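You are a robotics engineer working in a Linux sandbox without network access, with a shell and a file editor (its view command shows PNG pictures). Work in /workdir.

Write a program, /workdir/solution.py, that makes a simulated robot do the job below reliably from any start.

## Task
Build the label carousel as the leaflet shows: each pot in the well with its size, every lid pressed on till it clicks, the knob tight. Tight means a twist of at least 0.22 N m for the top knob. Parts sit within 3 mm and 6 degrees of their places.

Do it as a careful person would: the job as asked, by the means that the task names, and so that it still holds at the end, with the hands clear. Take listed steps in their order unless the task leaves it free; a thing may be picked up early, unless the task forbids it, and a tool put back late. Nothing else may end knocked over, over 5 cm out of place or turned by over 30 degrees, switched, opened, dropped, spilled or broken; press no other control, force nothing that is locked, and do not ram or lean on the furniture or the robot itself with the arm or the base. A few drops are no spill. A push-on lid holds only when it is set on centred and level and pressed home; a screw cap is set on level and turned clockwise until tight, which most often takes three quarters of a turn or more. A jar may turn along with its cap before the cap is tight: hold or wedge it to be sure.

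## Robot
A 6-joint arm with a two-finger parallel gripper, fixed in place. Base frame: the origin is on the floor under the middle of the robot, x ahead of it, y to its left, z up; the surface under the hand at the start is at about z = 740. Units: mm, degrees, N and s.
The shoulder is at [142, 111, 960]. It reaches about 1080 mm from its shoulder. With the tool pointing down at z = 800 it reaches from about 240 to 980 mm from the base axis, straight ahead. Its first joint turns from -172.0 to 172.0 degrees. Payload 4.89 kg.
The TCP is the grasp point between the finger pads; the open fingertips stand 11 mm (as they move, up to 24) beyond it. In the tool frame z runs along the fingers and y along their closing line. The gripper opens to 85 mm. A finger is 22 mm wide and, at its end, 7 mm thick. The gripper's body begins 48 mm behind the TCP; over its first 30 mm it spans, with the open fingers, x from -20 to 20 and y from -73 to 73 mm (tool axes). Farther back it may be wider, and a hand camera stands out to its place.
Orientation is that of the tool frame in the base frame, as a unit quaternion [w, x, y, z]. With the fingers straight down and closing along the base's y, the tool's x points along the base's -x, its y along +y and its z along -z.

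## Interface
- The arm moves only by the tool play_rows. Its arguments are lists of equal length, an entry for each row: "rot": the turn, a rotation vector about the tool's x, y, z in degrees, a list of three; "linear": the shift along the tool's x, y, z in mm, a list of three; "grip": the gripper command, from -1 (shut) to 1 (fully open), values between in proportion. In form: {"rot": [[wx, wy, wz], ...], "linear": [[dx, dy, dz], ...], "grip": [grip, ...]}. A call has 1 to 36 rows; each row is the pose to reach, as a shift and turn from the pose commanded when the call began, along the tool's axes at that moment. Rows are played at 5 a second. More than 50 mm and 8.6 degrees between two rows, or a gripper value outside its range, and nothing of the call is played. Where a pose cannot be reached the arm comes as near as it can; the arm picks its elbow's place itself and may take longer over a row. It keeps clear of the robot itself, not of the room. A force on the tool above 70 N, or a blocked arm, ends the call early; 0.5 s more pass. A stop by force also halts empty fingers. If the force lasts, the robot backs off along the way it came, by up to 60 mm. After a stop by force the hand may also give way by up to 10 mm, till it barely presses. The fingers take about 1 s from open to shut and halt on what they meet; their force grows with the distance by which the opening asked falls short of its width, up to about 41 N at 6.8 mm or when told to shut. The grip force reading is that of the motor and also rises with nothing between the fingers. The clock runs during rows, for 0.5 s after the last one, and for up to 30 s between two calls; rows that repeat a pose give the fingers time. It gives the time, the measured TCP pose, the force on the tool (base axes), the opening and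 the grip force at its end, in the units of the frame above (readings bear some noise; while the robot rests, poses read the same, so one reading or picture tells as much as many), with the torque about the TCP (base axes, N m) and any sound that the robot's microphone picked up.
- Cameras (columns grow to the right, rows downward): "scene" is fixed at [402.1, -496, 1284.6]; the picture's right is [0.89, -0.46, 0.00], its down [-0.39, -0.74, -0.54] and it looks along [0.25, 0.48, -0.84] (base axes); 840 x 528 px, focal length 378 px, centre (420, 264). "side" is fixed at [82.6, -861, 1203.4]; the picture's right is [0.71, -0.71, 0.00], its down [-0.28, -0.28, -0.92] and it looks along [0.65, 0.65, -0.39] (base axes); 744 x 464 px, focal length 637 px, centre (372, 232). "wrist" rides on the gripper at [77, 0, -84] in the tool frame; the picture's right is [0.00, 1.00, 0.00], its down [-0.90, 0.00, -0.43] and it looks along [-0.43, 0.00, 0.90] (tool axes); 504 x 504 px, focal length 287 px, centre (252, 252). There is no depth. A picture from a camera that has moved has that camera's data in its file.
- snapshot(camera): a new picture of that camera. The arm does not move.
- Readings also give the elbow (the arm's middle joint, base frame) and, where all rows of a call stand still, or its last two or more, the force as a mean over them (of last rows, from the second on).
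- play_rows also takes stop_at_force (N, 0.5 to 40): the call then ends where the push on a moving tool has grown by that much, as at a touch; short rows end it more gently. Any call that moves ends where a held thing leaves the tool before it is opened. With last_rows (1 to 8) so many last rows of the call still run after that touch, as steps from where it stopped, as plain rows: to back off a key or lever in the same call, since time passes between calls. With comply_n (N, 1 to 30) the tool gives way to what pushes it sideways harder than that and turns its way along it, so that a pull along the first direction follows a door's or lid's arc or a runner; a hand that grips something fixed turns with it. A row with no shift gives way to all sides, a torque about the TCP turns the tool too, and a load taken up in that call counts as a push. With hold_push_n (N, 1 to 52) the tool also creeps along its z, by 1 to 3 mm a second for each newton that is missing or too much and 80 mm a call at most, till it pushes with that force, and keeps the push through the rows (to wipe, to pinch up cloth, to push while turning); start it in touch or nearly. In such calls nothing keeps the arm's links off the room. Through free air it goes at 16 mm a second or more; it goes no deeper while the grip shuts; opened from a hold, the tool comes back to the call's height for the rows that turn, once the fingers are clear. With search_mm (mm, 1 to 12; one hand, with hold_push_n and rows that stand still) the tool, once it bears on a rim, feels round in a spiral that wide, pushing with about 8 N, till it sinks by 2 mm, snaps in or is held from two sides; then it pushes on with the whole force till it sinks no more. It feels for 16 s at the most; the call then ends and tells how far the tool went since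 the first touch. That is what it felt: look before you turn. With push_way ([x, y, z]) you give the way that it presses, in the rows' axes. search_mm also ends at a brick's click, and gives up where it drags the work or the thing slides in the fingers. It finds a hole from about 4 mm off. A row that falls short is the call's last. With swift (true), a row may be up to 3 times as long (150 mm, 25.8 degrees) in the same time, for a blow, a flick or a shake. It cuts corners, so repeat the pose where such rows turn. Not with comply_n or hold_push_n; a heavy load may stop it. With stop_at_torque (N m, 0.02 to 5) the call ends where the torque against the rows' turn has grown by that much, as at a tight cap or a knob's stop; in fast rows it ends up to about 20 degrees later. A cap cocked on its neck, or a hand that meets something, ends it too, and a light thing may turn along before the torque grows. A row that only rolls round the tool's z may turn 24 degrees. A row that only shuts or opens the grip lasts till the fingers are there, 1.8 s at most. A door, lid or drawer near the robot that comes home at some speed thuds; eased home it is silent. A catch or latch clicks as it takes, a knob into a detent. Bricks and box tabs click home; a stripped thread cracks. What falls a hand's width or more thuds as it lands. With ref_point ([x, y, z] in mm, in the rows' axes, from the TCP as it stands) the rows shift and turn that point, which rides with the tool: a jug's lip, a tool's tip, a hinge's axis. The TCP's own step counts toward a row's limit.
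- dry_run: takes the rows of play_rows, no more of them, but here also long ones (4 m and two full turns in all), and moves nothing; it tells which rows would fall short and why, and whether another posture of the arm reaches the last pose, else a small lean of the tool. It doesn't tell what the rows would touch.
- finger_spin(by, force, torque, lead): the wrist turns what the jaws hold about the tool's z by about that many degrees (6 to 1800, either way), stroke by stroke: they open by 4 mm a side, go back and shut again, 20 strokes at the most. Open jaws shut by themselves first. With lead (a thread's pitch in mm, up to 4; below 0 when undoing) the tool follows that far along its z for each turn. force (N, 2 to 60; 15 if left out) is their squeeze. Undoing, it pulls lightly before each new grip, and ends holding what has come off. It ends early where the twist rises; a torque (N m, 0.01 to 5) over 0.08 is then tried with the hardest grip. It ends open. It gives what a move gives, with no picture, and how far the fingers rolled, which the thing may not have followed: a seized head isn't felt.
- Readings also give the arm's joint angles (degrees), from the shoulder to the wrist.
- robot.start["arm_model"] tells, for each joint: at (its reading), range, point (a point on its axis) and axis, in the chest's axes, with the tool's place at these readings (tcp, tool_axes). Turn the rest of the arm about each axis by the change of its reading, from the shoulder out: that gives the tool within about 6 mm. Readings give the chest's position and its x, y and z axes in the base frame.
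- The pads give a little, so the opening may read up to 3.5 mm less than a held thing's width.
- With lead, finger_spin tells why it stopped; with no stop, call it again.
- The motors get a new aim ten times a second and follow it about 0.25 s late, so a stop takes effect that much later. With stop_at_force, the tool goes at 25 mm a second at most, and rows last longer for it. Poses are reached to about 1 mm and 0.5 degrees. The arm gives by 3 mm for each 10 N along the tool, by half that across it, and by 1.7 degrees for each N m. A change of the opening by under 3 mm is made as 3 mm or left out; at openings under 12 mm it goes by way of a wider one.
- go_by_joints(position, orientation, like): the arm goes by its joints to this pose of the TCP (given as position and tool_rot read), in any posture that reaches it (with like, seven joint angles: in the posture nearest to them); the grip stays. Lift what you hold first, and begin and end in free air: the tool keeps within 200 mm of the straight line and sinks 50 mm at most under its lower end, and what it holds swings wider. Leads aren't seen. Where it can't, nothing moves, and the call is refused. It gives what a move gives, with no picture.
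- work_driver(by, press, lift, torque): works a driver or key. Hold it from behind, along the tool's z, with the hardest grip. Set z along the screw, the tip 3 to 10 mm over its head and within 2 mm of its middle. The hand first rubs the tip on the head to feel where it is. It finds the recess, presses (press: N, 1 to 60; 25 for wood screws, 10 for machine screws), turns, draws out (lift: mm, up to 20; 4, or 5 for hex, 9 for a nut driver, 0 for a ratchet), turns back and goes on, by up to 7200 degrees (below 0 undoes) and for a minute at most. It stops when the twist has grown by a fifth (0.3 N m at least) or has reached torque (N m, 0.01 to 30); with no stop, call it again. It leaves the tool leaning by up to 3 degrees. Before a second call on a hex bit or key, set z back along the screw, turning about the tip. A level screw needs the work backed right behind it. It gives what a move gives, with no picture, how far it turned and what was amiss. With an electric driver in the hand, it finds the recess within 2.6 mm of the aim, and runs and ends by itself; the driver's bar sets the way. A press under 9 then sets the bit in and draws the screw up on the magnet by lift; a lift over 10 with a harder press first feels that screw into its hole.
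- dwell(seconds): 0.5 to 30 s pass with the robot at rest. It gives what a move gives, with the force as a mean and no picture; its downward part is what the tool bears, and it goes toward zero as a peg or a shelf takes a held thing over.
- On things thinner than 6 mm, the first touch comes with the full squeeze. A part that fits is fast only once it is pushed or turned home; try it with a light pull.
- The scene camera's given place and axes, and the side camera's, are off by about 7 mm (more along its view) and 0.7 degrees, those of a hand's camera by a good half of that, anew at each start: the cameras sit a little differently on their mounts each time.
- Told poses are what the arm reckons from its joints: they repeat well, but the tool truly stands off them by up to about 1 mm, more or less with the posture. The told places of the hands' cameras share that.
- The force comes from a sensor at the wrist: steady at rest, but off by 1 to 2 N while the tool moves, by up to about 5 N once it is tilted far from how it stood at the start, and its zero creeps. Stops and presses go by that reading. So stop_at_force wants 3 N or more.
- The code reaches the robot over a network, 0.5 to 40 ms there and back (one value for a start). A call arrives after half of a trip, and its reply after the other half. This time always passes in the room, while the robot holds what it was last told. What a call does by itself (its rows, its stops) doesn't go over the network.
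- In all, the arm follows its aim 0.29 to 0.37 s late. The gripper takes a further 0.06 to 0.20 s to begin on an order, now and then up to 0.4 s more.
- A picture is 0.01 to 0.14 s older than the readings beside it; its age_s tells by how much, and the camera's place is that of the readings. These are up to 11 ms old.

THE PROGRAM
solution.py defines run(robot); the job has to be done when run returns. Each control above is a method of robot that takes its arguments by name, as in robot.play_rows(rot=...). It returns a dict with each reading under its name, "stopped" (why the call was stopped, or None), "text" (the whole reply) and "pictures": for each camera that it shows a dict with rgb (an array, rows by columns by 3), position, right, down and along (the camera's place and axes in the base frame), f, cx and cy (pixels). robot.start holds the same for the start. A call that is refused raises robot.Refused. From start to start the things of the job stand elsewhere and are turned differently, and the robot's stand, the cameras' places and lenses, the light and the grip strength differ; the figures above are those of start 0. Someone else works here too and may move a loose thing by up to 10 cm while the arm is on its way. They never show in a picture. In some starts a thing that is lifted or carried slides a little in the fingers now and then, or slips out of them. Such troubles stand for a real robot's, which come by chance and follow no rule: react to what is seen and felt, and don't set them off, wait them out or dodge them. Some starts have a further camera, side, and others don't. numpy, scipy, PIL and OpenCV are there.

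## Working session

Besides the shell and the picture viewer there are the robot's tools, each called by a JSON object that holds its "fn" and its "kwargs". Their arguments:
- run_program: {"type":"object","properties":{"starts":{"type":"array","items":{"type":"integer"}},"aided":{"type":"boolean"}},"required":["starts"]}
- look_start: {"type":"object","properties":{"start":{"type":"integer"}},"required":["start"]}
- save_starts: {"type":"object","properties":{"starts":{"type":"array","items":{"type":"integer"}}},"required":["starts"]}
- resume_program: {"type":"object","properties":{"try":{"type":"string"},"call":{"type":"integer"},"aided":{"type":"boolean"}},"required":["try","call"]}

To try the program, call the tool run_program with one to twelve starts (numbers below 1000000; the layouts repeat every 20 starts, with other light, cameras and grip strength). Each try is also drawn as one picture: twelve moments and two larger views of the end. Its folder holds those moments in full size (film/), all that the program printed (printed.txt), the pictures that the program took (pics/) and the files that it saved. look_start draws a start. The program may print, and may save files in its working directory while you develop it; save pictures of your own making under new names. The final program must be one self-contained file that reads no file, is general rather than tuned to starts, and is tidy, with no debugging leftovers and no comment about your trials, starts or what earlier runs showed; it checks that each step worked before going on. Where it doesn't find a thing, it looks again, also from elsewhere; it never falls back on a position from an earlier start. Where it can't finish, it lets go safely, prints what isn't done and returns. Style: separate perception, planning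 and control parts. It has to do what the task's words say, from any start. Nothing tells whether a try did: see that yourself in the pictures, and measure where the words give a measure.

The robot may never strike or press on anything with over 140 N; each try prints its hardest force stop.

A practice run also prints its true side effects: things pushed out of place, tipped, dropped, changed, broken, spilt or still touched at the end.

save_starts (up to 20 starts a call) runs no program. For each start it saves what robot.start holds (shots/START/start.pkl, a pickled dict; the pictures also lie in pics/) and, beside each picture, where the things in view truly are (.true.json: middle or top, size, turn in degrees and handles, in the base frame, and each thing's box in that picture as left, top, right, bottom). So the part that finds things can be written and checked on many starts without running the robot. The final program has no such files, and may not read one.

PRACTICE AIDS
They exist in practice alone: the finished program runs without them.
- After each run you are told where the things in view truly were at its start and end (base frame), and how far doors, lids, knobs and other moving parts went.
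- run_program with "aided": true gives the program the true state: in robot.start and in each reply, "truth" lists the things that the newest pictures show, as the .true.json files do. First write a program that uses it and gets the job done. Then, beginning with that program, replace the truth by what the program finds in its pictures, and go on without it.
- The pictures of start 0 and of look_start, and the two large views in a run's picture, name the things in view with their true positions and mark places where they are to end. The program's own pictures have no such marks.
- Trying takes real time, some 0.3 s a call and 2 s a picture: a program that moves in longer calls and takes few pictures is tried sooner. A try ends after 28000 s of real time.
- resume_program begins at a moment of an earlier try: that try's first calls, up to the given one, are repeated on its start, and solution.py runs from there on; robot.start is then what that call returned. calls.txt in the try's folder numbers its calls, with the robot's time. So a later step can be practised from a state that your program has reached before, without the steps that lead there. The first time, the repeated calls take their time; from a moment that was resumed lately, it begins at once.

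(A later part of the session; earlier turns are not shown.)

View /workdir/runs/013_start0/film.png

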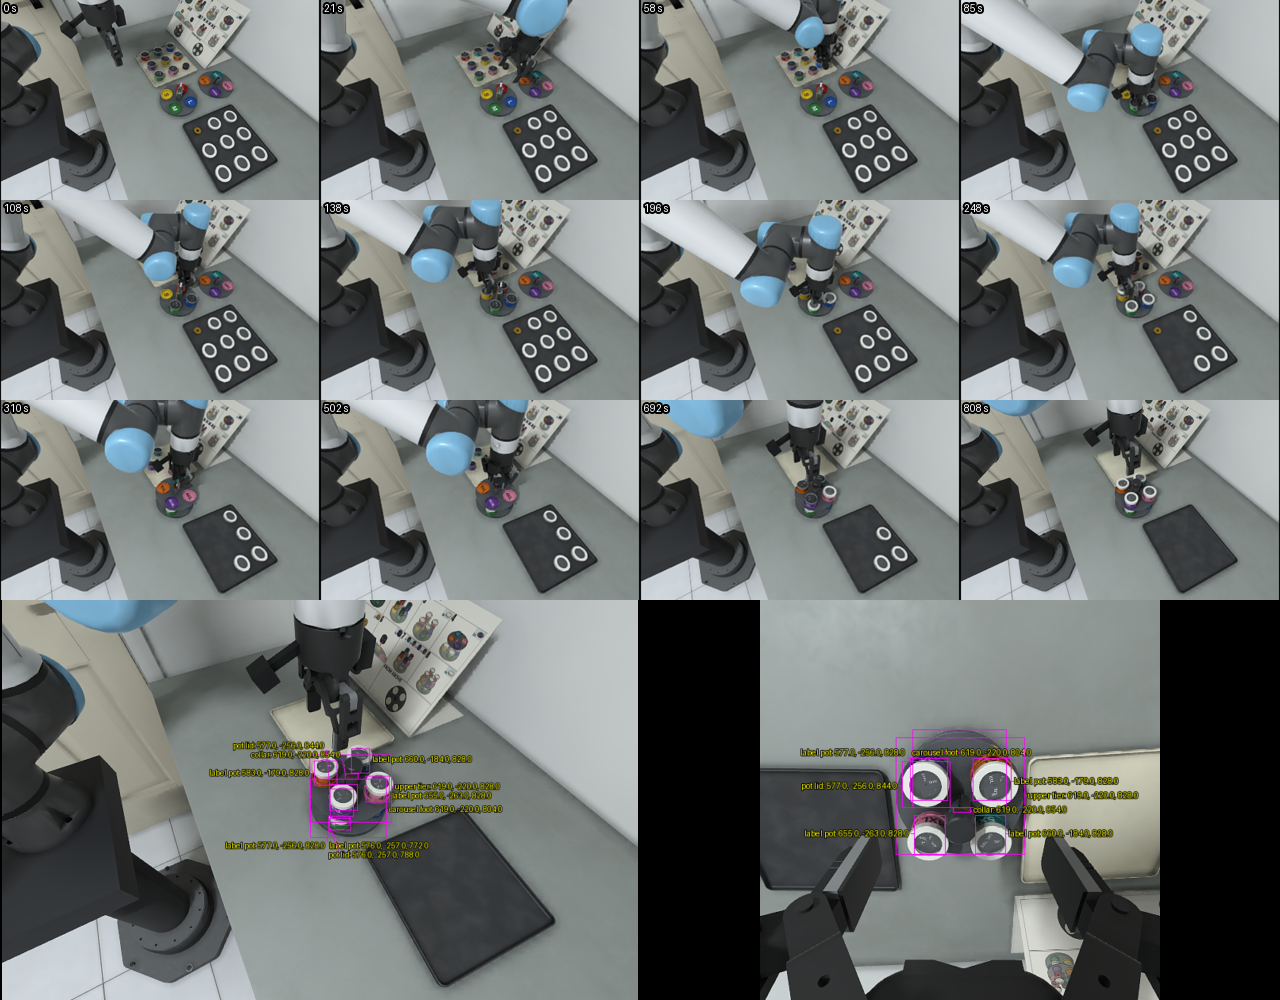

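```bash
cd /workdir; wc -l src/*; cat src/a_head.py src/b_perception.py
```

```text
  132 src/a_head.py
  342 src/b_perception.py
  219 src/b_world.py
  165 src/c_planning.py
   97 src/d_control.py
  361 src/e_job.py
 1316 total
"""Builds the label carousel in the order of its leaflet.

Lengths are in mm, angles in degrees, forces in N. The pose of a part is the array
[x, y, z, turn, tilt about x, tilt about y] of the middle of its underside, in the base frame.
The pose of the hand is that of its TCP, with z up along the fingers and x away from its camera.

    PERCEPTION  finds the parts in pictures by fitting their outlines
    PLANNING    chooses views, grasps and routes
    CONTROL     moves the arm and feels
    THE JOB     takes the leaflet's steps and checks each of them
"""
from collections import namedtuple
from copy import copy
from dataclasses import dataclass
from functools import partial

import cv2
import numpy as np
from scipy.optimize import least_squares
from scipy.spatial.transform import Rotation

# ======================================================================================
# THE KIT AND THE HAND
# ======================================================================================

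TABLE_Z = 740.0
TRAY_FLOOR, TRAY_RIM, TRAY_HALF_SIZE = 4.0, 10.0, (124.0, 130.0)

# Wells counter-clockwise; a pot's band has the colour of the well with its size.
LOWER_WELLS = ("red", "yellow", "green", "blue")
UPPER_WELLS = ("teal", "orange", "purple", "pink")
# colour: hue, half width of its range of hues, saturation
COLOURS = {"red": (2, 14, 0.76), "orange": (24, 11, 0.85), "yellow": (48, 12, 0.85), "green": (128, 26, 0.55),
           "teal": (182, 20, 0.70), "blue": (221, 18, 0.73), "purple": (268, 24, 0.56), "pink": (340, 18, 0.42),
           "brass": (41, 14, 0.72)}

PLATE_RADIUS, WELL_CIRCLE, WELL_RADIUS, WELL_DEPTH = 85.0, 56.0, 27.2, 8.0
FOOT_PLATE, TIER_PLATE = 14.0, 4.0
# Heights on the post, from the underside of the foot.
TIER_SEAT, COLLAR_SEAT, KNOB_SEAT, STUD_TOP = 65.5, 109.5, 118.0, 128.0
LID_SEAT = 29.0
THREAD_PITCH = 1.25

# radius: where the fingers take it; grip_height: of the fingertips over its underside;
# slack: of the open fingers on each side; squeeze: opening asked below its width
Kind = namedtuple("Kind", "name radius height grip_height slack squeeze")
POT = Kind("pot", 23.0, 36.0, 16.0, 7.0, 6.0)
LID = Kind("lid", 26.5, 10.0, 2.8, 5.0, 6.5)
TIER = Kind("tier", 13.5, 44.0, 18.0, 9.0, 12.0)
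COLLAR = Kind("collar", 13.5, 9.0, 2.6, 7.0, 6.5)
KNOB = Kind("knob", 17.2, 23.0, 5.0, 7.0, 8.0)

FULL_OPENING = 85.0
POINTING_DOWN = np.diag([-1.0, 1.0, -1.0])
UP = np.array([0.0, 0.0, 1.0])


def unit(angle):
    """The level unit vector(s) at an azimuth."""
    a = np.radians(angle)
    return np.stack([np.cos(a), np.sin(a), np.zeros_like(a)], axis=-1)


def azimuth(vector):
    return float(np.degrees(np.arctan2(vector[1], vector[0])))


def wrap(angle, period=360.0):
    return (angle + period / 2) % period - period / 2


def level_distance(a, b):
    return float(np.hypot(a[0] - b[0], a[1] - b[1]))


def turn_by(vector):
    """The rotation matrix of a rotation vector."""
    return cv2.Rodrigues(np.radians(np.asarray(vector, float)))[0]


def turn_vector(matrix):
    return Rotation.from_matrix(matrix).as_rotvec(degrees=True)


def pose_at(point, turn=0.0):
    return np.array([*point[:3], turn, 0.0, 0.0], float)


def axes_of(pose):
    return turn_by([pose[4], pose[5], 0]) @ turn_by([0, 0, pose[3]])


def pose_from(point, axes):
    swing = np.cross(UP, axes[:, 2])
    sine = np.linalg.norm(swing)
    tilt = swing * np.degrees(np.arctan2(sine, axes[2, 2])) / max(sine, 1e-9)
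    return np.array([*point, azimuth(turn_by(-tilt) @ axes[:, 0]), tilt[0], tilt[1]])


def compose(frame, pose):
    """A pose that is given in a frame, in the axes in which that frame is given."""
    axes = axes_of(frame)
    return pose_from(frame[:3] + axes @ pose[:3], axes @ axes_of(pose))


def inverse(pose):
    axes = axes_of(pose).T
    return pose_from(-axes @ pose[:3], axes)


def raised(pose, by):
    return pose + np.array([0.0, 0.0, by, 0.0, 0.0, 0.0])


def turned_to(pose, turn):
    return np.array([*pose[:3], turn, *pose[4:]])


def tilt_of(pose):
    return float(np.hypot(pose[4], pose[5]))


def well_offset(index):
    """The middle of a well in the axes of its plate."""
    return WELL_CIRCLE * unit(45.0 + 90.0 * index)


def fingertip_depth(opening):
    """How far the fingertips stand beyond the TCP; they swing on links."""
    return 11.2 + 0.93 * (np.sqrt(57.15 ** 2 - (opening / 2 - 5.0) ** 2) - 43.1)


# ======================================================================================
# PERCEPTION
# ======================================================================================

ALL_ROUND, NEAR_SIDE, FAR_SIDE = 0, 1, -1
FAINTEST_EDGE = 0.07
FAIR_SUPPORT, GOOD_SUPPORT = 0.5, 0.68

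# An upright cylinder that hides what lies behind it and is in the fingers' way.
Solid = namedtuple("Solid", "x y radius bottom top")
Sighting = namedtuple("Sighting", "pose support")
Match = namedtuple("Match", "index pixels normals expected")


class Outline:
    """Points on the level circles that a part shows as edges.

    Across each edge one channel of the picture falls: outward (fall=1) or inward (fall=-1).
    """

    def __init__(self, *rings):
        self.points, self.outward, self.fall, self.side, self.channel = (
            np.concatenate(column) for column in zip(*rings))

    @staticmethod
    def ring(radius, height, channel, fall=1, side=ALL_ROUND, centre=(0.0, 0.0, 0.0), count=48):
        outward = unit((np.arange(count) + 0.5) * 360.0 / count)
        return (np.asarray(centre) + radius * outward + height * UP, outward,
                np.full(count, fall), np.full(count, side), np.full(count, channel, dtype="U8"))


def pot_outline(colour):
    return Outline(Outline.ring(22.85, 4.0, colour, 1, NEAR_SIDE, count=64),
                   Outline.ring(22.9, 26.2, colour, -1, NEAR_SIDE, count=64),
                   Outline.ring(22.0, 35.2, "light", -1, NEAR_SIDE))


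def wells_outline(colours, plate):
    rings = []
    for index, colour in enumerate(colours):
        rings += [Outline.ring(27.5, plate + 7.2, colour, 1, ALL_ROUND, well_offset(index)),
                  Outline.ring(26.7, plate, colour, 1, NEAR_SIDE, well_offset(index))]
    return Outline(*rings)


def tray_outline(count=24):
    sides = []
    for outward, (half_depth, half_width) in zip(unit(np.arange(4) * 90.0), 2 * [TRAY_HALF_SIZE, TRAY_HALF_SIZE[::-1]]):
        along = np.linspace(-0.92, 0.92, count)[:, None] * half_width * np.cross(UP, outward)
        sides.append((half_depth * outward + along + TRAY_RIM * UP, np.tile(outward, (count, 1)),
                      np.full(count, -1), np.full(count, ALL_ROUND), np.full(count, "light", dtype="U8")))
    return Outline(*sides)


def disc_outline(plate):
    return Outline(Outline.ring(PLATE_RADIUS, plate - 2.0, "light", -1, count=40))


LID_OUTLINE = Outline(Outline.ring(25.9, 9.7, "light", 1, FAR_SIDE, count=64), Outline.ring(17.6, 10.5, "light", -1),
                      Outline.ring(25.7, -0.3, "light", 1, NEAR_SIDE, count=32))
COLLAR_OUTLINE = Outline(Outline.ring(13.5, 9.0, "brass"), Outline.ring(4.5, 9.0, "brass", -1, NEAR_SIDE, count=20))
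KNOB_OUTLINE = Outline(Outline.ring(17.0, 21.0, "light", -1, FAR_SIDE, count=64),
                       Outline.ring(17.0, 2.0, "light", -1, NEAR_SIDE, count=64))
FOOT_OUTLINE = wells_outline(LOWER_WELLS, FOOT_PLATE)
TIER_OUTLINE = wells_outline(UPPER_WELLS, TIER_PLATE)
TRAY_OUTLINE = tray_outline()


class Lens:
    """What the program learns of a camera: its colour cast and how it truly sits on its mount."""

    def __init__(self):
        self.gains = None
        self.mount = np.zeros(6)


def neutral_gains(rgb):
    """Gains that make the greater part of a picture (table, walls) a middle grey."""
    pixels = rgb[::4, ::4].reshape(-1, 3).astype(np.float32) + 1.0
    brightness = pixels.mean(axis=1, keepdims=True)
    lit = brightness[:, 0] >= np.percentile(brightness, 35)
    return 0.5 / (np.median(pixels[lit] / brightness[lit], axis=0) * np.median(brightness[lit]))


def camera_pose(data):
    """The told place and axes of the camera that took a picture."""
    axes = Rotation.from_matrix(np.array([data["right"], data["down"], data["along"]]).T).as_matrix()
    return np.array(data["position"], float), axes


class Picture:
    def __init__(self, data, lens, on_hand=None, opening=None):
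        """For the hand camera, on_hand is its place and axes in the hand's frame."""
        self.raw, self.lens, self.on_hand, self.opening = data["rgb"], lens, on_hand, opening
        self.told_eye, self.told_axes = camera_pose(data)
        self.focal, self.centre = float(data["f"]), np.array([data["cx"], data["cy"]]) - 0.5
        self.size = np.array(self.raw.shape[1::-1])
        self._images = {}

    def in_hand(self):
        """The same picture, with the hand's frame in place of the base frame."""
        twin = copy(self)
        twin.told_eye, twin.told_axes = self.on_hand
        return twin

    def hand_pose(self):
        axes = self.told_axes @ self.on_hand[1].T
        return pose_from(self.told_eye - axes @ self.on_hand[0], axes)

    def camera(self):
        mount = self.lens.mount
        return self.told_eye + self.told_axes @ mount[:3], self.told_axes @ turn_by(mount[3:])

    def project(self, points):
        eye, axes = self.camera()
        local = (points - eye.astype(points.dtype)) @ axes.astype(points.dtype)
        return local[..., :2] / np.maximum(local[..., 2:], 1.0) * self.focal + self.centre.astype(points.dtype)

    def on_level(self, pixels, z):
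        """Where the rays of these pixels meet a level plane."""
        eye, axes = self.camera()
        rays = np.column_stack([(pixels - self.centre) / self.focal, np.ones(len(pixels))]) @ axes.T
        return eye + rays * (z - eye[2]) / np.minimum(rays[:, 2:], -1e-3)

    def image(self, name):
        """A channel: "light", "ambient", "hsv", "free" or the amount of one of the COLOURS."""
        if name not in self._images:
            self._images[name] = self._make_image(name)
        return self._images[name]

    def _make_image(self, name):
        if name == "free":
            return self._free_of_hand()
        if name == "ambient":
            return cv2.GaussianBlur(self.image("hsv")[..., 2], (0, 0), 2.5) + 0.1
        if name in COLOURS:
            hue, saturation, value = cv2.split(self.image("hsv"))
            middle, width, _ = COLOURS[name]
            return saturation * value * np.clip(2.0 - 1.3 * np.abs(wrap(hue - middle)) / width, 0.0, 1.0)
        gains = neutral_gains(self.raw) if self.lens.gains is None else self.lens.gains
        rgb = cv2.GaussianBlur(self.raw.astype(np.float32), (0, 0), 0.6) * gains.astype(np.float32)
        return rgb.mean(axis=2) if name == "light" else cv2.cvtColor(rgb, cv2.COLOR_RGB2HSV)

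    def _free_of_hand(self):
        free = np.ones(self.raw.shape[:2], np.uint8)
        if self.on_hand is not None:
            half, tip = self.opening / 2, -fingertip_depth(self.opening)
            pad = [(x, y, z) for x in (-12.0, 12.0) for y, z in
                   ((half - 0.5, tip - 1), (half + 8.5, tip - 1), (half - 0.5, tip + 40), (half + 17, tip + 36))]
            links = [(x, y, z) for x in (-20.0, 20.0) for y, z in
                     ((half + 3, tip + 40), (half + 30, tip + 36), (5.0, 68.0), (75.0, 68.0))]
            palm = [(x, y, z) for x in (-33.0, 30.0) for y in (0.0, 45.0) for z in (58.0, 80.0)]
            for corners in (pad, links, palm):
                for side in (1, -1):
                    pixels = self.in_hand().project(np.array(corners) * [1, side, 1])
                    cv2.fillConvexPoly(free, cv2.convexHull(np.round(pixels).astype(np.int32)), 0)
        free[:3] = free[-3:] = free[:, :3] = free[:, -3:] = 0
        return free

    def sample(self, name, pixels, interpolation=cv2.INTER_LINEAR):
        """Values of a channel at a table (rows x columns x 2) of pixel positions."""
        return cv2.remap(self.image(name), pixels.astype(np.float32), None, interpolation)

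    def is_free(self, pixels):
        return self.sample("free", pixels, cv2.INTER_NEAREST) > 0


def hidden(points, eye, solids):
    """Which points lie behind one of the solids, seen from an eye above them; a solid's own rim shows."""
    result = np.zeros(points.shape[:-1], bool)
    ray = eye - points
    run = np.maximum(ray[..., 0] ** 2 + ray[..., 1] ** 2, 1e-9)
    for solid in solids:
        first = np.maximum((solid.bottom - points[..., 2]) / ray[..., 2], 0.0)
        last = (solid.top - 2.5 - points[..., 2]) / ray[..., 2]
        dx, dy = solid.x - points[..., 0], solid.y - points[..., 1]
        nearest = np.clip((dx * ray[..., 0] + dy * ray[..., 1]) / run, first, last)
        miss = np.hypot(nearest * ray[..., 0] - dx, nearest * ray[..., 1] - dy)
        result |= (last > first) & (miss < solid.radius - 0.8)
    return result


def facing(outline, points, outward, eye):
    """Which points of an outline lie on the side of the part on which they show."""
    ray = eye - points
    return (outline.side == ALL_ROUND) | (outline.side * np.sum(ray * outward, axis=-1) > 0)


def contrast_scores(picture, outline, places, turn=0.0, solids=(), stride=1):
    """For the upright part at each place, how well the picture shows its edges: 1 at best."""
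    eye, _ = picture.camera()
    axes = turn_by([0, 0, turn])
    total, seen, wanted = np.zeros((3, len(places)))
    places = places.astype(np.float32)[:, None]
    step = np.linalg.norm(places - eye, axis=-1, keepdims=True).astype(np.float32) * (2.0 / picture.focal)
    for name in np.unique(outline.channel):
        index = np.flatnonzero(outline.channel == name)[::stride]
        outward = (outline.outward[index] @ axes.T).astype(np.float32)
        points = places + (outline.points[index] @ axes.T).astype(np.float32)
        across = step * (outward * outline.fall[index, None].astype(np.float32))
        high, low = picture.project(points - across), picture.project(points + across)
        towards = np.sum((eye.astype(np.float32) - points) * outward, axis=-1)
        shown = (outline.side[index] == ALL_ROUND) | (outline.side[index] * towards > 0)
        shown &= ~hidden(points, eye, solids)
        usable = shown & picture.is_free(low)
        contrast = (picture.sample(name, high) - picture.sample(name, low)) / (picture.sample("ambient", high) + 1e-3)
        total += np.sum(np.clip(contrast / 0.2, -1.0, 1.0) * usable, axis=1)
        seen += usable.sum(axis=1)
        wanted += shown.sum(axis=1)
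    return total / np.maximum(np.maximum(seen, 0.7 * wanted), 0.2 * len(outline.points) / stride)


def likely_places(picture, outline, z, count, near=None, within=400.0, apart=15.0):
    """The places on a level at which the picture best shows the upright part."""
    height = outline.points[:, 2].mean()
    columns, rows = np.meshgrid(np.arange(0, picture.size[0], 2.5), np.arange(0, picture.size[1], 2.5))
    places = picture.on_level(np.column_stack([columns.ravel(), rows.ravel()]), z + height) - height * UP
    centre = picture.camera()[0] if near is None else near
    places = places[np.hypot(*(places - centre[:3])[:, :2].T) < within]
    if len(places) == 0:
        return []
    chunks = np.array_split(places, len(places) // 20000 + 1)
    rough = np.concatenate([contrast_scores(picture, outline, chunk, stride=5) for chunk in chunks])
    places = places[np.argsort(-rough)[:2500]]
    scores = contrast_scores(picture, outline, places)
    found = []
    while len(found) < count and scores.max() > 0.25:
        found.append(places[np.argmax(scores)])
        scores[np.hypot(*(places - found[-1])[:, :2].T) < apart] = -1.0
    return found


def match_edges(picture, outline, pose, reach, solids):
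    """Looks for each visible point's edge along its normal, up to reach pixels away."""
    eye, _ = picture.camera()
    axes = axes_of(pose)
    points, outward = pose[:3] + outline.points @ axes.T, outline.outward @ axes.T
    pixels = picture.project(points)
    along = picture.project(points + 0.1 * np.cross(axes[:, 2], outward)) - pixels
    normals = along[:, ::-1] * [1, -1] / np.maximum(np.linalg.norm(along, axis=1, keepdims=True), 1e-9)
    outside = np.sum(normals * (picture.project(points + 0.1 * outward) - pixels), axis=1)
    normals *= (np.sign(outside) * outline.fall)[:, None]
    shown = facing(outline, points, outward, eye) & ~hidden(points, eye, solids)
    usable = shown & picture.is_free(pixels[:, None] + normals[:, None] * [[-2.0], [2.0]]).all(axis=1)

    offsets = np.arange(-reach - 1.5, reach + 1.51, 0.5)
    lines = pixels[:, None] + normals[:, None] * offsets[:, None]
    profiles = np.zeros(lines.shape[:2])
    for name in np.unique(outline.channel):
        profiles[outline.channel == name] = picture.sample(name, lines[outline.channel == name])
    drop = (profiles[:, :-4] - profiles[:, 4:]) / (picture.sample("ambient", pixels[:, None]) + 1e-3)
    before, here, after, offsets = drop[:, :-2], drop[:, 1:-1], drop[:, 2:], offsets[3:-3]
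    peaks = (here >= before) & (here > after) & (here > FAINTEST_EDGE) & picture.is_free(lines[:, 3:-3])
    merit = peaks * np.minimum(here, 0.5) / (1.0 + (offsets / reach) ** 2)
    index = np.flatnonzero(usable & peaks.any(axis=1))
    best = merit[index].argmax(axis=1)
    before, here, after = before[index, best], here[index, best], after[index, best]
    shift = offsets[best] + 0.25 * (before - after) / (before - 2 * here + after)
    expected = max(usable.sum(), 0.5 * shown.sum(), 0.12 * len(shown))
    return Match(index, pixels[index] + normals[index] * shift[:, None], normals[index], expected)


def edge_errors(picture, outline, pose, match):
    pixels = picture.project(pose[:3] + outline.points[match.index] @ axes_of(pose).T)
    return np.sum((pixels - match.pixels) * match.normals, axis=1)


def fit(pictures, outline, pose, spread, solids=(), reaches=(5, 3, 2), mount_spread=np.zeros(6)):
    """Fits a pose to the edges in the pictures.

    spread tells how far each number of the pose may be off (0: it is known). With mount_spread the
    camera's mount is fitted as well. The support is the share of the outline that was found.
    """
    lens = pictures[0].lens
    start, spread = np.r_[pose, lens.mount], np.r_[spread, mount_spread]
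    free = spread > 0

    def unpack(steps):
        values = start.copy()
        values[free] += steps * spread[free]
        lens.mount = values[6:]
        return values[:6]

    def errors(steps, matches):
        trial = unpack(steps)
        return np.concatenate([edge_errors(p, outline, trial, m) for p, m in zip(pictures, matches)])

    def robust_errors(steps, matches, scale):
        e = errors(steps, matches)
        return np.r_[np.sign(e) * scale * np.sqrt(np.log1p((e / scale) ** 2)), steps]

    steps = np.zeros(free.sum())
    for reach in reaches:
        matches = [match_edges(p, outline, unpack(steps), reach, solids) for p in pictures]
        steps = least_squares(robust_errors, steps, args=(matches, 0.3 * reach), method="lm", max_nfev=150,
                              xtol=1e-4, ftol=1e-4).x
    support = np.sum(np.abs(errors(steps, matches)) < 1.2) / sum(m.expected for m in matches)
    return Sighting(unpack(steps), float(support))


def band_colour(picture, pose):
    """The name of the colour of a pot's band, or None where too little of it shows."""
    eye, _ = picture.camera()
    axes = axes_of(pose)
    outward = unit(np.arange(0.0, 360.0, 6.0)) @ axes.T
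    points = pose[:3] + POT.radius * outward + np.arange(10.0, 25.0, 2.0)[:, None, None] * axes[:, 2]
    ray = eye - points
    pixels = picture.project(points)
    shown = np.sum(ray * outward, axis=-1) > 0.12 * np.linalg.norm(ray, axis=-1)
    hsv = picture.sample("hsv", pixels, cv2.INTER_NEAREST)[shown & picture.is_free(pixels)]
    hsv = hsv[(hsv[:, 1] > 0.25) & (hsv[:, 2] > 0.08)]
    if len(hsv) < 20:
        return None
    middle = azimuth(unit(hsv[:, 0]).sum(axis=0))
    hue, saturation = middle + np.median(wrap(hsv[:, 0] - middle)), np.percentile(hsv[:, 1], 65)

    def difference(name):
        return np.hypot(wrap(hue - COLOURS[name][0]) / COLOURS[name][1], (saturation - COLOURS[name][2]) / 0.25)
    return min(LOWER_WELLS + UPPER_WELLS, key=difference)


def find_upright(picture, outline, z, count, near=None, within=400.0):
    """Sightings of a round part that stands on a level, the best first."""
    sightings = [fit([picture], outline, pose_at(place), (5, 5, 2, 0, 0, 0), reaches=(3, 2))
                 for place in likely_places(picture, outline, z, count, near, within)]
    return sorted(sightings, key=lambda s: -s.support)


def find_plate(picture, outline, plate, z, near=None, within=400.0, blockers=lambda pose: ()):
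    """The best sighting of the foot or the tier: its disc gives the place, its wells the turn."""
    best, best_score = None, 0.18
    shifts = 4.0 * np.array([(x, y, 0) for x in range(-2, 3) for y in range(-2, 3)])
    for place in likely_places(picture, disc_outline(plate), z, 6, near, within, apart=25.0):
        for turn in np.arange(0.0, 360.0, 5.0):
            scores = contrast_scores(picture, outline, place + shifts, turn, blockers(pose_at(place, turn)), 2)
            if scores.max() > best_score:
                best, best_score = pose_at(place + shifts[scores.argmax()], wrap(turn)), scores.max()
    if best is None:
        return None
    return fit([picture], outline, best, (8, 8, 4, 5, 0, 0), blockers(best), reaches=(6, 4, 2, 2))
```

```bash
cd /workdir; cat src/b_world.py src/c_planning.py
```

```text
def cylinder(pose, radius, bottom, top, offset=(0.0, 0.0, 0.0)):
    """The solid round a piece of a part, which may be tilted."""
    x, y, z = pose[:3] + axes_of(pose) @ (np.asarray(offset) + (bottom + top) / 2 * UP)
    half = (top - bottom) / 2 + radius * np.sin(np.radians(min(tilt_of(pose), 90.0)))
    return Solid(x, y, radius, z - half, z + half)


def plate_solids(pose, plate):
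    return [cylinder(pose, PLATE_RADIUS, 0.0, plate)] + [
        cylinder(pose, WELL_RADIUS, plate, plate + WELL_DEPTH, well_offset(index)) for index in range(4)]


def foot_solids(pose):
    return plate_solids(pose, FOOT_PLATE) + [cylinder(pose, 12.5, 0.0, TIER_SEAT), cylinder(pose, 6.0, 0.0, STUD_TOP)]


@dataclass(eq=False)
class Part:
    kind: Kind
    outline: Outline
    colour: str = ""
    pose: np.ndarray = None  # where it was last seen or felt
    sure: bool = False       # it has not been missed there since
    seat: np.ndarray = None  # its pose in the foot's frame, once it is built in

    def __str__(self):
        return f"{self.colour} {self.kind.name}".strip()

    def solids(self, pose):
        body = [cylinder(pose, self.kind.radius, 0.0, self.kind.height)]
        return body + plate_solids(pose, TIER_PLATE) if self.kind is TIER else body

    def spread(self, level, height=0.0, tilt=0.0):
        """How far its pose may be off, for a fit; only the tier has a turn."""
        return level, level, height, level * (self.kind is TIER), tilt, tilt


class Bench:
    """Where the things are, as far as the pictures have shown."""

    def __init__(self):
        self.foot = None
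        self.lid_tray = None
        self.pots = {colour: Part(POT, pot_outline(colour), colour) for colour in LOWER_WELLS + UPPER_WELLS}
        self.lids = [Part(LID, LID_OUTLINE) for _ in self.pots]
        self.tier = Part(TIER, TIER_OUTLINE)
        self.collar = Part(COLLAR, COLLAR_OUTLINE)
        self.knob = Part(KNOB, KNOB_OUTLINE)
        self.parts = [self.tier, *self.pots.values(), *self.lids, self.collar, self.knob]

    @property
    def table(self):
        return self.foot[2]

    def loose(self):
        return [part for part in self.parts if part.seat is None]

    def carousel_solids(self, foot, without=None):
        built = [part for part in self.parts if part.seat is not None and part is not without]
        return foot_solids(foot) + [solid for part in built for solid in part.solids(compose(foot, part.seat))]

    def solids(self, without=None, sure_only=False):
        known = [part for part in self.loose() if part.pose is not None and part is not without]
        return self.carousel_solids(self.foot, without) + [
            solid for part in known if part.sure or not sure_only for solid in part.solids(part.pose)]

    def obstacles(self, without=None):
        if self.lid_tray is None:
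            return self.solids(without)
        rim = self.lid_tray[:3] + (TRAY_OUTLINE.points - 2.5 * TRAY_OUTLINE.outward) @ axes_of(self.lid_tray).T
        return self.solids(without) + [Solid(x, y, 3.0, self.table, z + 2.0) for x, y, z in rim]

    def move_foot(self, pose):
        self.foot = pose
        for part in self.parts:
            if part.seat is not None:
                part.pose = compose(pose, part.seat)

    def top_plate(self):
        """Outline, thickness and height over the table of the carousel's uppermost plate."""
        if self.tier.seat is None:
            return FOOT_OUTLINE, FOOT_PLATE, 0.0
        return TIER_OUTLINE, TIER_PLATE, self.tier.seat[2]

    def track_carousel(self, picture):
        """Follows a small shift of the carousel; False if it does not show where it stood."""
        outline, _, height = self.top_plate()
        sighting = fit([picture], outline, raised(self.foot, height), (2, 2, 0, 2, 0, 0), self.solids(sure_only=True))
        if sighting.support < FAIR_SUPPORT:
            return False
        if level_distance(sighting.pose, self.foot) > 0.8 or abs(wrap(sighting.pose[3] - self.foot[3])) > 0.8:
            self.move_foot(raised(sighting.pose, -height))
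        return True

    def search_carousel(self, picture):
        outline, plate, height = self.top_plate()
        sighting = find_plate(picture, outline, plate, self.table + height, self.foot, 250.0,
                              lambda pose: self.carousel_solids(raised(pose, -height)))
        if sighting is None or sighting.support < FAIR_SUPPORT:
            return False
        self.move_foot(pose_at([*sighting.pose[:2], self.table], sighting.pose[3]))
        return True

    def in_view(self, picture, part):
        """Whether a part would show well in the picture if it were where it was last seen."""
        eye, axes = picture.camera(), axes_of(part.pose)
        points = part.pose[:3] + part.outline.points @ axes.T
        points = points[facing(part.outline, points, part.outline.outward @ axes.T, eye[0])]
        if part.kind is POT and level_distance(eye[0], part.pose) < 0.22 * (eye[0][2] - part.pose[2]):
            return False
        free = picture.is_free(picture.project(points)[:, None])[:, 0]
        return np.mean(free & ~hidden(points, eye[0], self.solids(part, sure_only=True))) > 0.65

    def update(self, picture):
        """Checks the loose parts in view, and looks for those that are missing."""
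        for part in self.loose():
            if part.pose is not None and self.in_view(picture, part):
                sighting = fit([picture], part.outline, part.pose, part.spread(3), self.solids(part, sure_only=True))
                part.sure = sighting.support > FAIR_SUPPORT and self.is_plausible(picture, part, sighting.pose)
                if part.sure:
                    part.pose = sighting.pose
        for part in sorted(self.loose(), key=lambda part: part.pose is not None):
            if not part.sure:
                self.search(picture, part, [self.table + TRAY_FLOOR * (part.kind is not TIER)])

    def search(self, picture, part, levels, height=2.0, tilt=0.0):
        """Looks for a part anywhere on these levels; it may be off them by a height and a tilt."""
        if part.kind is TIER:
            found = [find_plate(picture, TIER_OUTLINE, TIER_PLATE, z) for z in levels]
            poses = [sighting.pose for sighting in found if sighting is not None]
        else:
            poses = [pose_at(place) for z in levels for place in likely_places(picture, part.outline, z, 12)]
        solids = self.solids(part, sure_only=True)
        sightings = [fit([picture], part.outline, pose, part.spread(5, height, tilt), solids, (4, 3, 2))
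                     for pose in poses if part.kind is POT or not self.is_explained(picture, part, pose)]
        for sighting in sorted(sightings, key=lambda s: -s.support):
            if sighting.support > GOOD_SUPPORT and self.is_plausible(picture, part, sighting.pose):
                part.pose, part.sure = sighting.pose, True
                return True
        return False

    def is_explained(self, picture, part, pose):
        """Whether another part shows at that spot of the picture and could be mistaken for this one."""
        alike = (POT, LID) if part.kind is KNOB else (part.kind,)
        eye, top = picture.camera()[0], raised(pose, part.kind.height)[:3]
        ray = (top - eye) / np.linalg.norm(top - eye)
        return any(np.linalg.norm(np.cross(raised(other.pose, other.kind.height)[:3] - eye, ray)) < 0.8 * other.kind.radius
                   for other in self.parts if other is not part and other.sure and other.kind in alike)

    def is_plausible(self, picture, part, pose):
        if part.kind is POT:
            return band_colour(picture, pose) == part.colour
        return not self.is_explained(picture, part, pose)

    def find_lid_tray(self, picture):
        contents = [part.pose for part in self.lids + [self.collar] if part.sure]
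        if len(contents) < 5:
            return
        middle = np.median(contents, axis=0)
        sightings = [fit([picture], TRAY_OUTLINE, pose_at([*middle[:2], self.table], self.foot[3] + turn),
                         (8, 8, 0, 5, 0, 0), reaches=(10, 5, 2)) for turn in (-8, 0, 8)]
        best = max(sightings, key=lambda s: s.support)
        if best.support > GOOD_SUPPORT:
            self.lid_tray = best.pose

    def settled(self, pose):
        """A fitted pose, put flat on the table or a tray's floor if it is all but there."""
        if tilt_of(pose) > 4.0:
            return pose
        level = min((self.table, self.table + TRAY_FLOOR), key=lambda z: abs(z - pose[2]))
        return pose_at([*pose[:2], level if abs(level - pose[2]) < 2.5 else pose[2]], pose[3])

    def measure(self, pictures, part):
        """Fits a loose part to pictures from different places; False if they do not agree on it."""
        solids = self.solids(part, sure_only=True)
        pose = fit(pictures, part.outline, part.pose, part.spread(4, 4, 5), solids, (8, 4, 2)).pose
        sighting = fit(pictures, part.outline, self.settled(pose), part.spread(2), solids, (3, 2))
        latest = fit(pictures[-1:], part.outline, sighting.pose, part.spread(1), solids, (2,))
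        part.sure = latest.support > FAIR_SUPPORT
        if part.sure:
            part.pose = latest.pose
        return part.sure


def pose_in_hand(picture, part, expected):
    """Fits a held part: it can slide along the pads and pitch between them."""
    spread = (5, 0.4, 5, 2 * (part.kind is TIER), 0.5, 6)
    return fit([picture.in_hand()], part.outline, expected, spread, reaches=(12, 6, 3, 2))


class Eyes:
    """Takes the pictures."""

    def __init__(self, robot):
        self.robot = robot
        self.lenses = {name: Lens() for name in robot.start["pictures"]}
        self.mounts = []

    def fixed_pictures(self):
        for name in self.lenses:
            if name != "wrist":
                yield Picture(self.robot.snapshot(camera=name)["pictures"][name], self.lenses[name])

    def hand_picture(self, hand, opening):
        data = self.robot.snapshot(camera="wrist")["pictures"]["wrist"]
        eye, axes = camera_pose(data)
        self.mounts.append(axes_of(hand).T @ np.column_stack([axes, eye - hand[:3]]))
        mount = np.mean(self.mounts, axis=0)
        return Picture(data, self.lenses["wrist"], (mount[:, 3], Rotation.from_matrix(mount[:, :3]).as_matrix()), opening)

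    def calibrate(self, pictures, foot):
        """Learns the hand camera's colour cast and true mount from pictures of the foot."""
        lens = self.lenses["wrist"]
        lens.gains = np.median([neutral_gains(picture.raw) for picture in pictures], axis=0)
        lens.mount = np.zeros(6)
        return fit(pictures, FOOT_OUTLINE, foot, (10, 10, 2, 5, 0, 0), foot_solids(foot), (12, 8, 4, 2, 2),
                   mount_spread=(4, 4, 4, 0.7, 0.7, 0.7))


# ======================================================================================
# PLANNING
# ======================================================================================

ARM_AXIS = np.array([60.0, 0.0, 960.0])
ARM_SIDE_OFFSET, WRIST_LENGTH, WRIST_OFFSET, ARM_SPAN = 134.0, 242.0, 100.0, 800.0
WRIST_RANGE = 160.0
VIEW_ANGLE = 28.0
ROOM_BESIDE, ROOM_BELOW = 8.0, 12.0

Grasp = namedtuple("Grasp", "pose opening hover")


def arm_heading(point):
    """The azimuth of the plane in which the arm reaches to a point."""
    reach = max(level_distance(point, ARM_AXIS), ARM_SIDE_OFFSET)
    return azimuth(point[:3] - ARM_AXIS) - np.degrees(np.arcsin(ARM_SIDE_OFFSET / reach))


def unwound(pose):
    """The same pose of the hand, with its turn counted so that the wrist stays within its range."""
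    heading = arm_heading(pose)
    return turned_to(pose, heading + wrap(pose[3] - heading))


def is_reachable(pose):
    along_hand = axes_of(pose)[:, 2]
    wrist = pose[:3] + WRIST_LENGTH * along_hand
    sideways = unit(arm_heading(wrist) + 90.0)
    outward = np.cross(sideways, along_hand)
    forearm_end = wrist - WRIST_OFFSET * outward / np.linalg.norm(outward)
    return np.linalg.norm(forearm_end - ARM_AXIS - ARM_SIDE_OFFSET * sideways) < ARM_SPAN


def within_reach(pose):
    """The pose, drawn towards the robot as far as the arm needs."""
    pose = pose.copy()
    for _ in range(200):
        if is_reachable(pose):
            break
        pose[:3] -= 2.0 * unit(azimuth(pose[:3] - ARM_AXIS))
    return pose


def view_of(point, turn, height, pitch=0.0):
    """A pose of the hand, about that high over a point, from which its camera sees the point aslant."""
    behind = (height + 84.0) * np.tan(np.radians(VIEW_ANGLE)) - 77.0
    orbit = compose(pose_at(point, turn), np.array([0.0, 0.0, 0.0, 0.0, 0.0, -pitch]))
    return within_reach(compose(orbit, pose_at([-behind, 0.0, height])))


def calibration_views(foot):
    wells, heading = raised(foot, FOOT_PLATE + WELL_DEPTH)[:3], arm_heading(foot)
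    aside = [wells + 45.0 * unit(foot[3]) + 70.0 * side * unit(foot[3] + 90.0) for side in (1, -1)]
    return [view_of(wells, heading - 80.0, 150.0), view_of(wells, heading + 130.0, 150.0),
            view_of(wells, foot[3], 150.0, 20.0), view_of(wells, foot[3], 150.0, -25.0),
            view_of(aside[0], foot[3], 170.0), view_of(aside[1], foot[3], 170.0)]


def survey_views(foot):
    """Views of the table on both sides of the carousel and behind it, then farther out."""
    places = [(60, -250), (215, 0), (60, 250), (150, 300), (-30, 300), (-60, 0), (-30, -300), (150, -300),
              (240, -150), (40, -440), (40, 420)]
    return [view_of(compose(foot, pose_at([x, y, 0.0])), foot[3], 230.0) for x, y in places]


def search_views(place, foot):
    """Views of a place from several sides, then of the whole table."""
    near = [view_of(place, foot[3] + turn, height) for turn, height in ((0, 150), (-60, 200), (50, 200))]
    return near + sorted(survey_views(foot), key=lambda view: level_distance(view, place))


def hand_shape(opening, load=()):
    """The hand and the solids that it carries, as rows of x, y, height of the underside and radius."""
    half, tip = opening / 2, -fingertip_depth(opening)
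    finger = [(x, half + 3.5, tip, 3.8) for x in (-7.5, 0.0, 7.5)]
    finger += [(x, half + 6.0, tip + 12.0, 6.5) for x in (-5.0, 5.0)]
    finger += [(x, half + 17.0, tip + 36.0, 13.0) for x in (-7.0, 7.0)] + [(0.0, 52.0, 42.0, 24.0)]
    body = [(0.0, 0.0, 46.0, 42.0), (-77.0, 0.0, 60.0, 25.0), (46.0, 0.0, 75.0, 24.0)]
    carried = [(solid.x, solid.y, solid.bottom, solid.radius) for solid in load]
    return np.array(finger + [(x, -y, z, r) for x, y, z, r in finger] + body + carried)


def gaps_and_heights(pose, shape, obstacles):
    """For each piece of the hand and each obstacle: the level gap, and the piece's height over it."""
    pieces, obstacles = pose[:3] + shape[:, :3] @ axes_of(pose).T, np.asarray(obstacles)
    gaps = np.linalg.norm(pieces[:, None, :2] - obstacles[:, :2], axis=-1) - shape[:, 3:] - obstacles[:, 2]
    return gaps, pieces[:, 2:] - obstacles[:, 4]


def room_at(pose, shape, obstacles):
    """The least gap beside the hand as it comes straight down to a pose."""
    gaps, heights = gaps_and_heights(pose, shape, obstacles)
    return np.min(gaps[heights < 1.0], initial=100.0)


def free_height(pose, shape, obstacles):
    """The least height of the TCP at which the hand passes safely over this place."""
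    gaps, heights = gaps_and_heights(pose, shape, obstacles)
    return pose[2] + ROOM_BELOW - np.min(heights[gaps < ROOM_BESIDE], initial=1000.0)


def steps_between(start, goal, stride, turn_stride=8.0):
    """Evenly spaced poses of the hand, the goal the last of them."""
    change = goal - start
    count = max(np.linalg.norm(change[:3]) / stride, np.linalg.norm(change[3:]) / turn_stride, 1.0)
    return list(np.linspace(start, goal, int(np.ceil(count)) + 1)[1:])


def plan_route(start, goal, shape, obstacles, post):
    """Corners of a short, low way: up, across (round the post if that pays) and down."""
    start, goal, obstacles = unwound(start), unwound(goal), np.array(obstacles)
    detours = [start[:3]] + [post[:3] + radius * unit(angle) for radius in (80, 125) for angle in range(0, 360, 30)]
    best, best_cost = None, np.inf
    for via in [[]] + [[np.array([*place[:2], *goal[2:]])] for place in detours]:
        corners = [start, *via, goal]
        length = sum(level_distance(a, b) for a, b in zip(corners, corners[1:])) + 60.0 * len(via)
        if length + 2.5 * max(start[2], goal[2]) >= best_cost or not all(map(is_reachable, via)):
            continue
        poses = [pose for a, b in zip(corners, corners[1:]) for pose in steps_between(a, b, 8.0)]
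        height = max(free_height(pose, shape, obstacles) for pose in poses)
        cost = length + 2.5 * max(height, start[2], goal[2])
        if cost < best_cost:
            best, best_cost = [within_reach(raised(c, max(height - c[2], 0.0))) for c in corners], cost
    return best + [goal]


def grasp_pose(part, turn, lean):
    """The hand round a part; leaning, it takes the part by the lower corners of its pads."""
    kind = part.kind
    pad = np.array([-6.0 if lean else 0.0, 0.0, -fingertip_depth(2 * kind.radius)])
    contact = np.array([0.0, 0.0, kind.grip_height + 5.0 * np.sin(np.radians(lean)), 0.0, 0.0, -lean])
    return compose(compose(turned_to(part.pose, turn), contact), pose_at(-pad))


def plan_grasp(part, obstacles, wanted_turn, failed_turns=()):
    """The grasp with room for the fingers that is nearest to upright and to the wanted turn."""
    kind, heading, obstacles = part.kind, arm_heading(part.pose), np.array(obstacles)
    turns = part.pose[3] + np.arange(-20.0, 21.0, 10.0) if kind is TIER else wanted_turn + np.arange(-180.0, 180.0, 7.5)
    best, best_merit = None, -np.inf
    for lean in (0.0, 12.0, 18.0, 24.0, 30.0):
        for turn in turns[np.abs(wrap(turns - heading)) < WRIST_RANGE]:
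            pose = grasp_pose(part, turn, lean)
            hover = raised(pose, kind.height - kind.grip_height + 14.0)
            if not is_reachable(hover):
                continue
            cost = 0.02 * abs(wrap(turn - wanted_turn)) + (8.0 + 0.2 * lean) * (lean > 0)
            cost += 6.0 * sum(abs(wrap(turn - failed, 180.0)) < 25.0 for failed in failed_turns)
            for slack in (kind.slack, 3.5):
                opening = 2 * (kind.radius + slack)
                merit = min(room_at(pose, hand_shape(opening), obstacles), slack) - cost
                if merit > best_merit:
                    best, best_merit = Grasp(pose, opening, hover), merit
    return best


def spare_place(part, places, obstacles):
    """Of places where parts have stood, the nearest with room for this one and within easy reach."""
    def merit(place):
        room = min(level_distance(place, solid) - solid.radius for solid in obstacles if solid.top > place[2] + 1.0)
        room -= max(solid.radius for solid in part.solids(place))
        return min(room, 12.0) - 0.01 * level_distance(place, part.pose)
    return max((place for place in places if is_reachable(pose_at(place[:3] + 150.0 * UP))), key=merit, default=None)
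```

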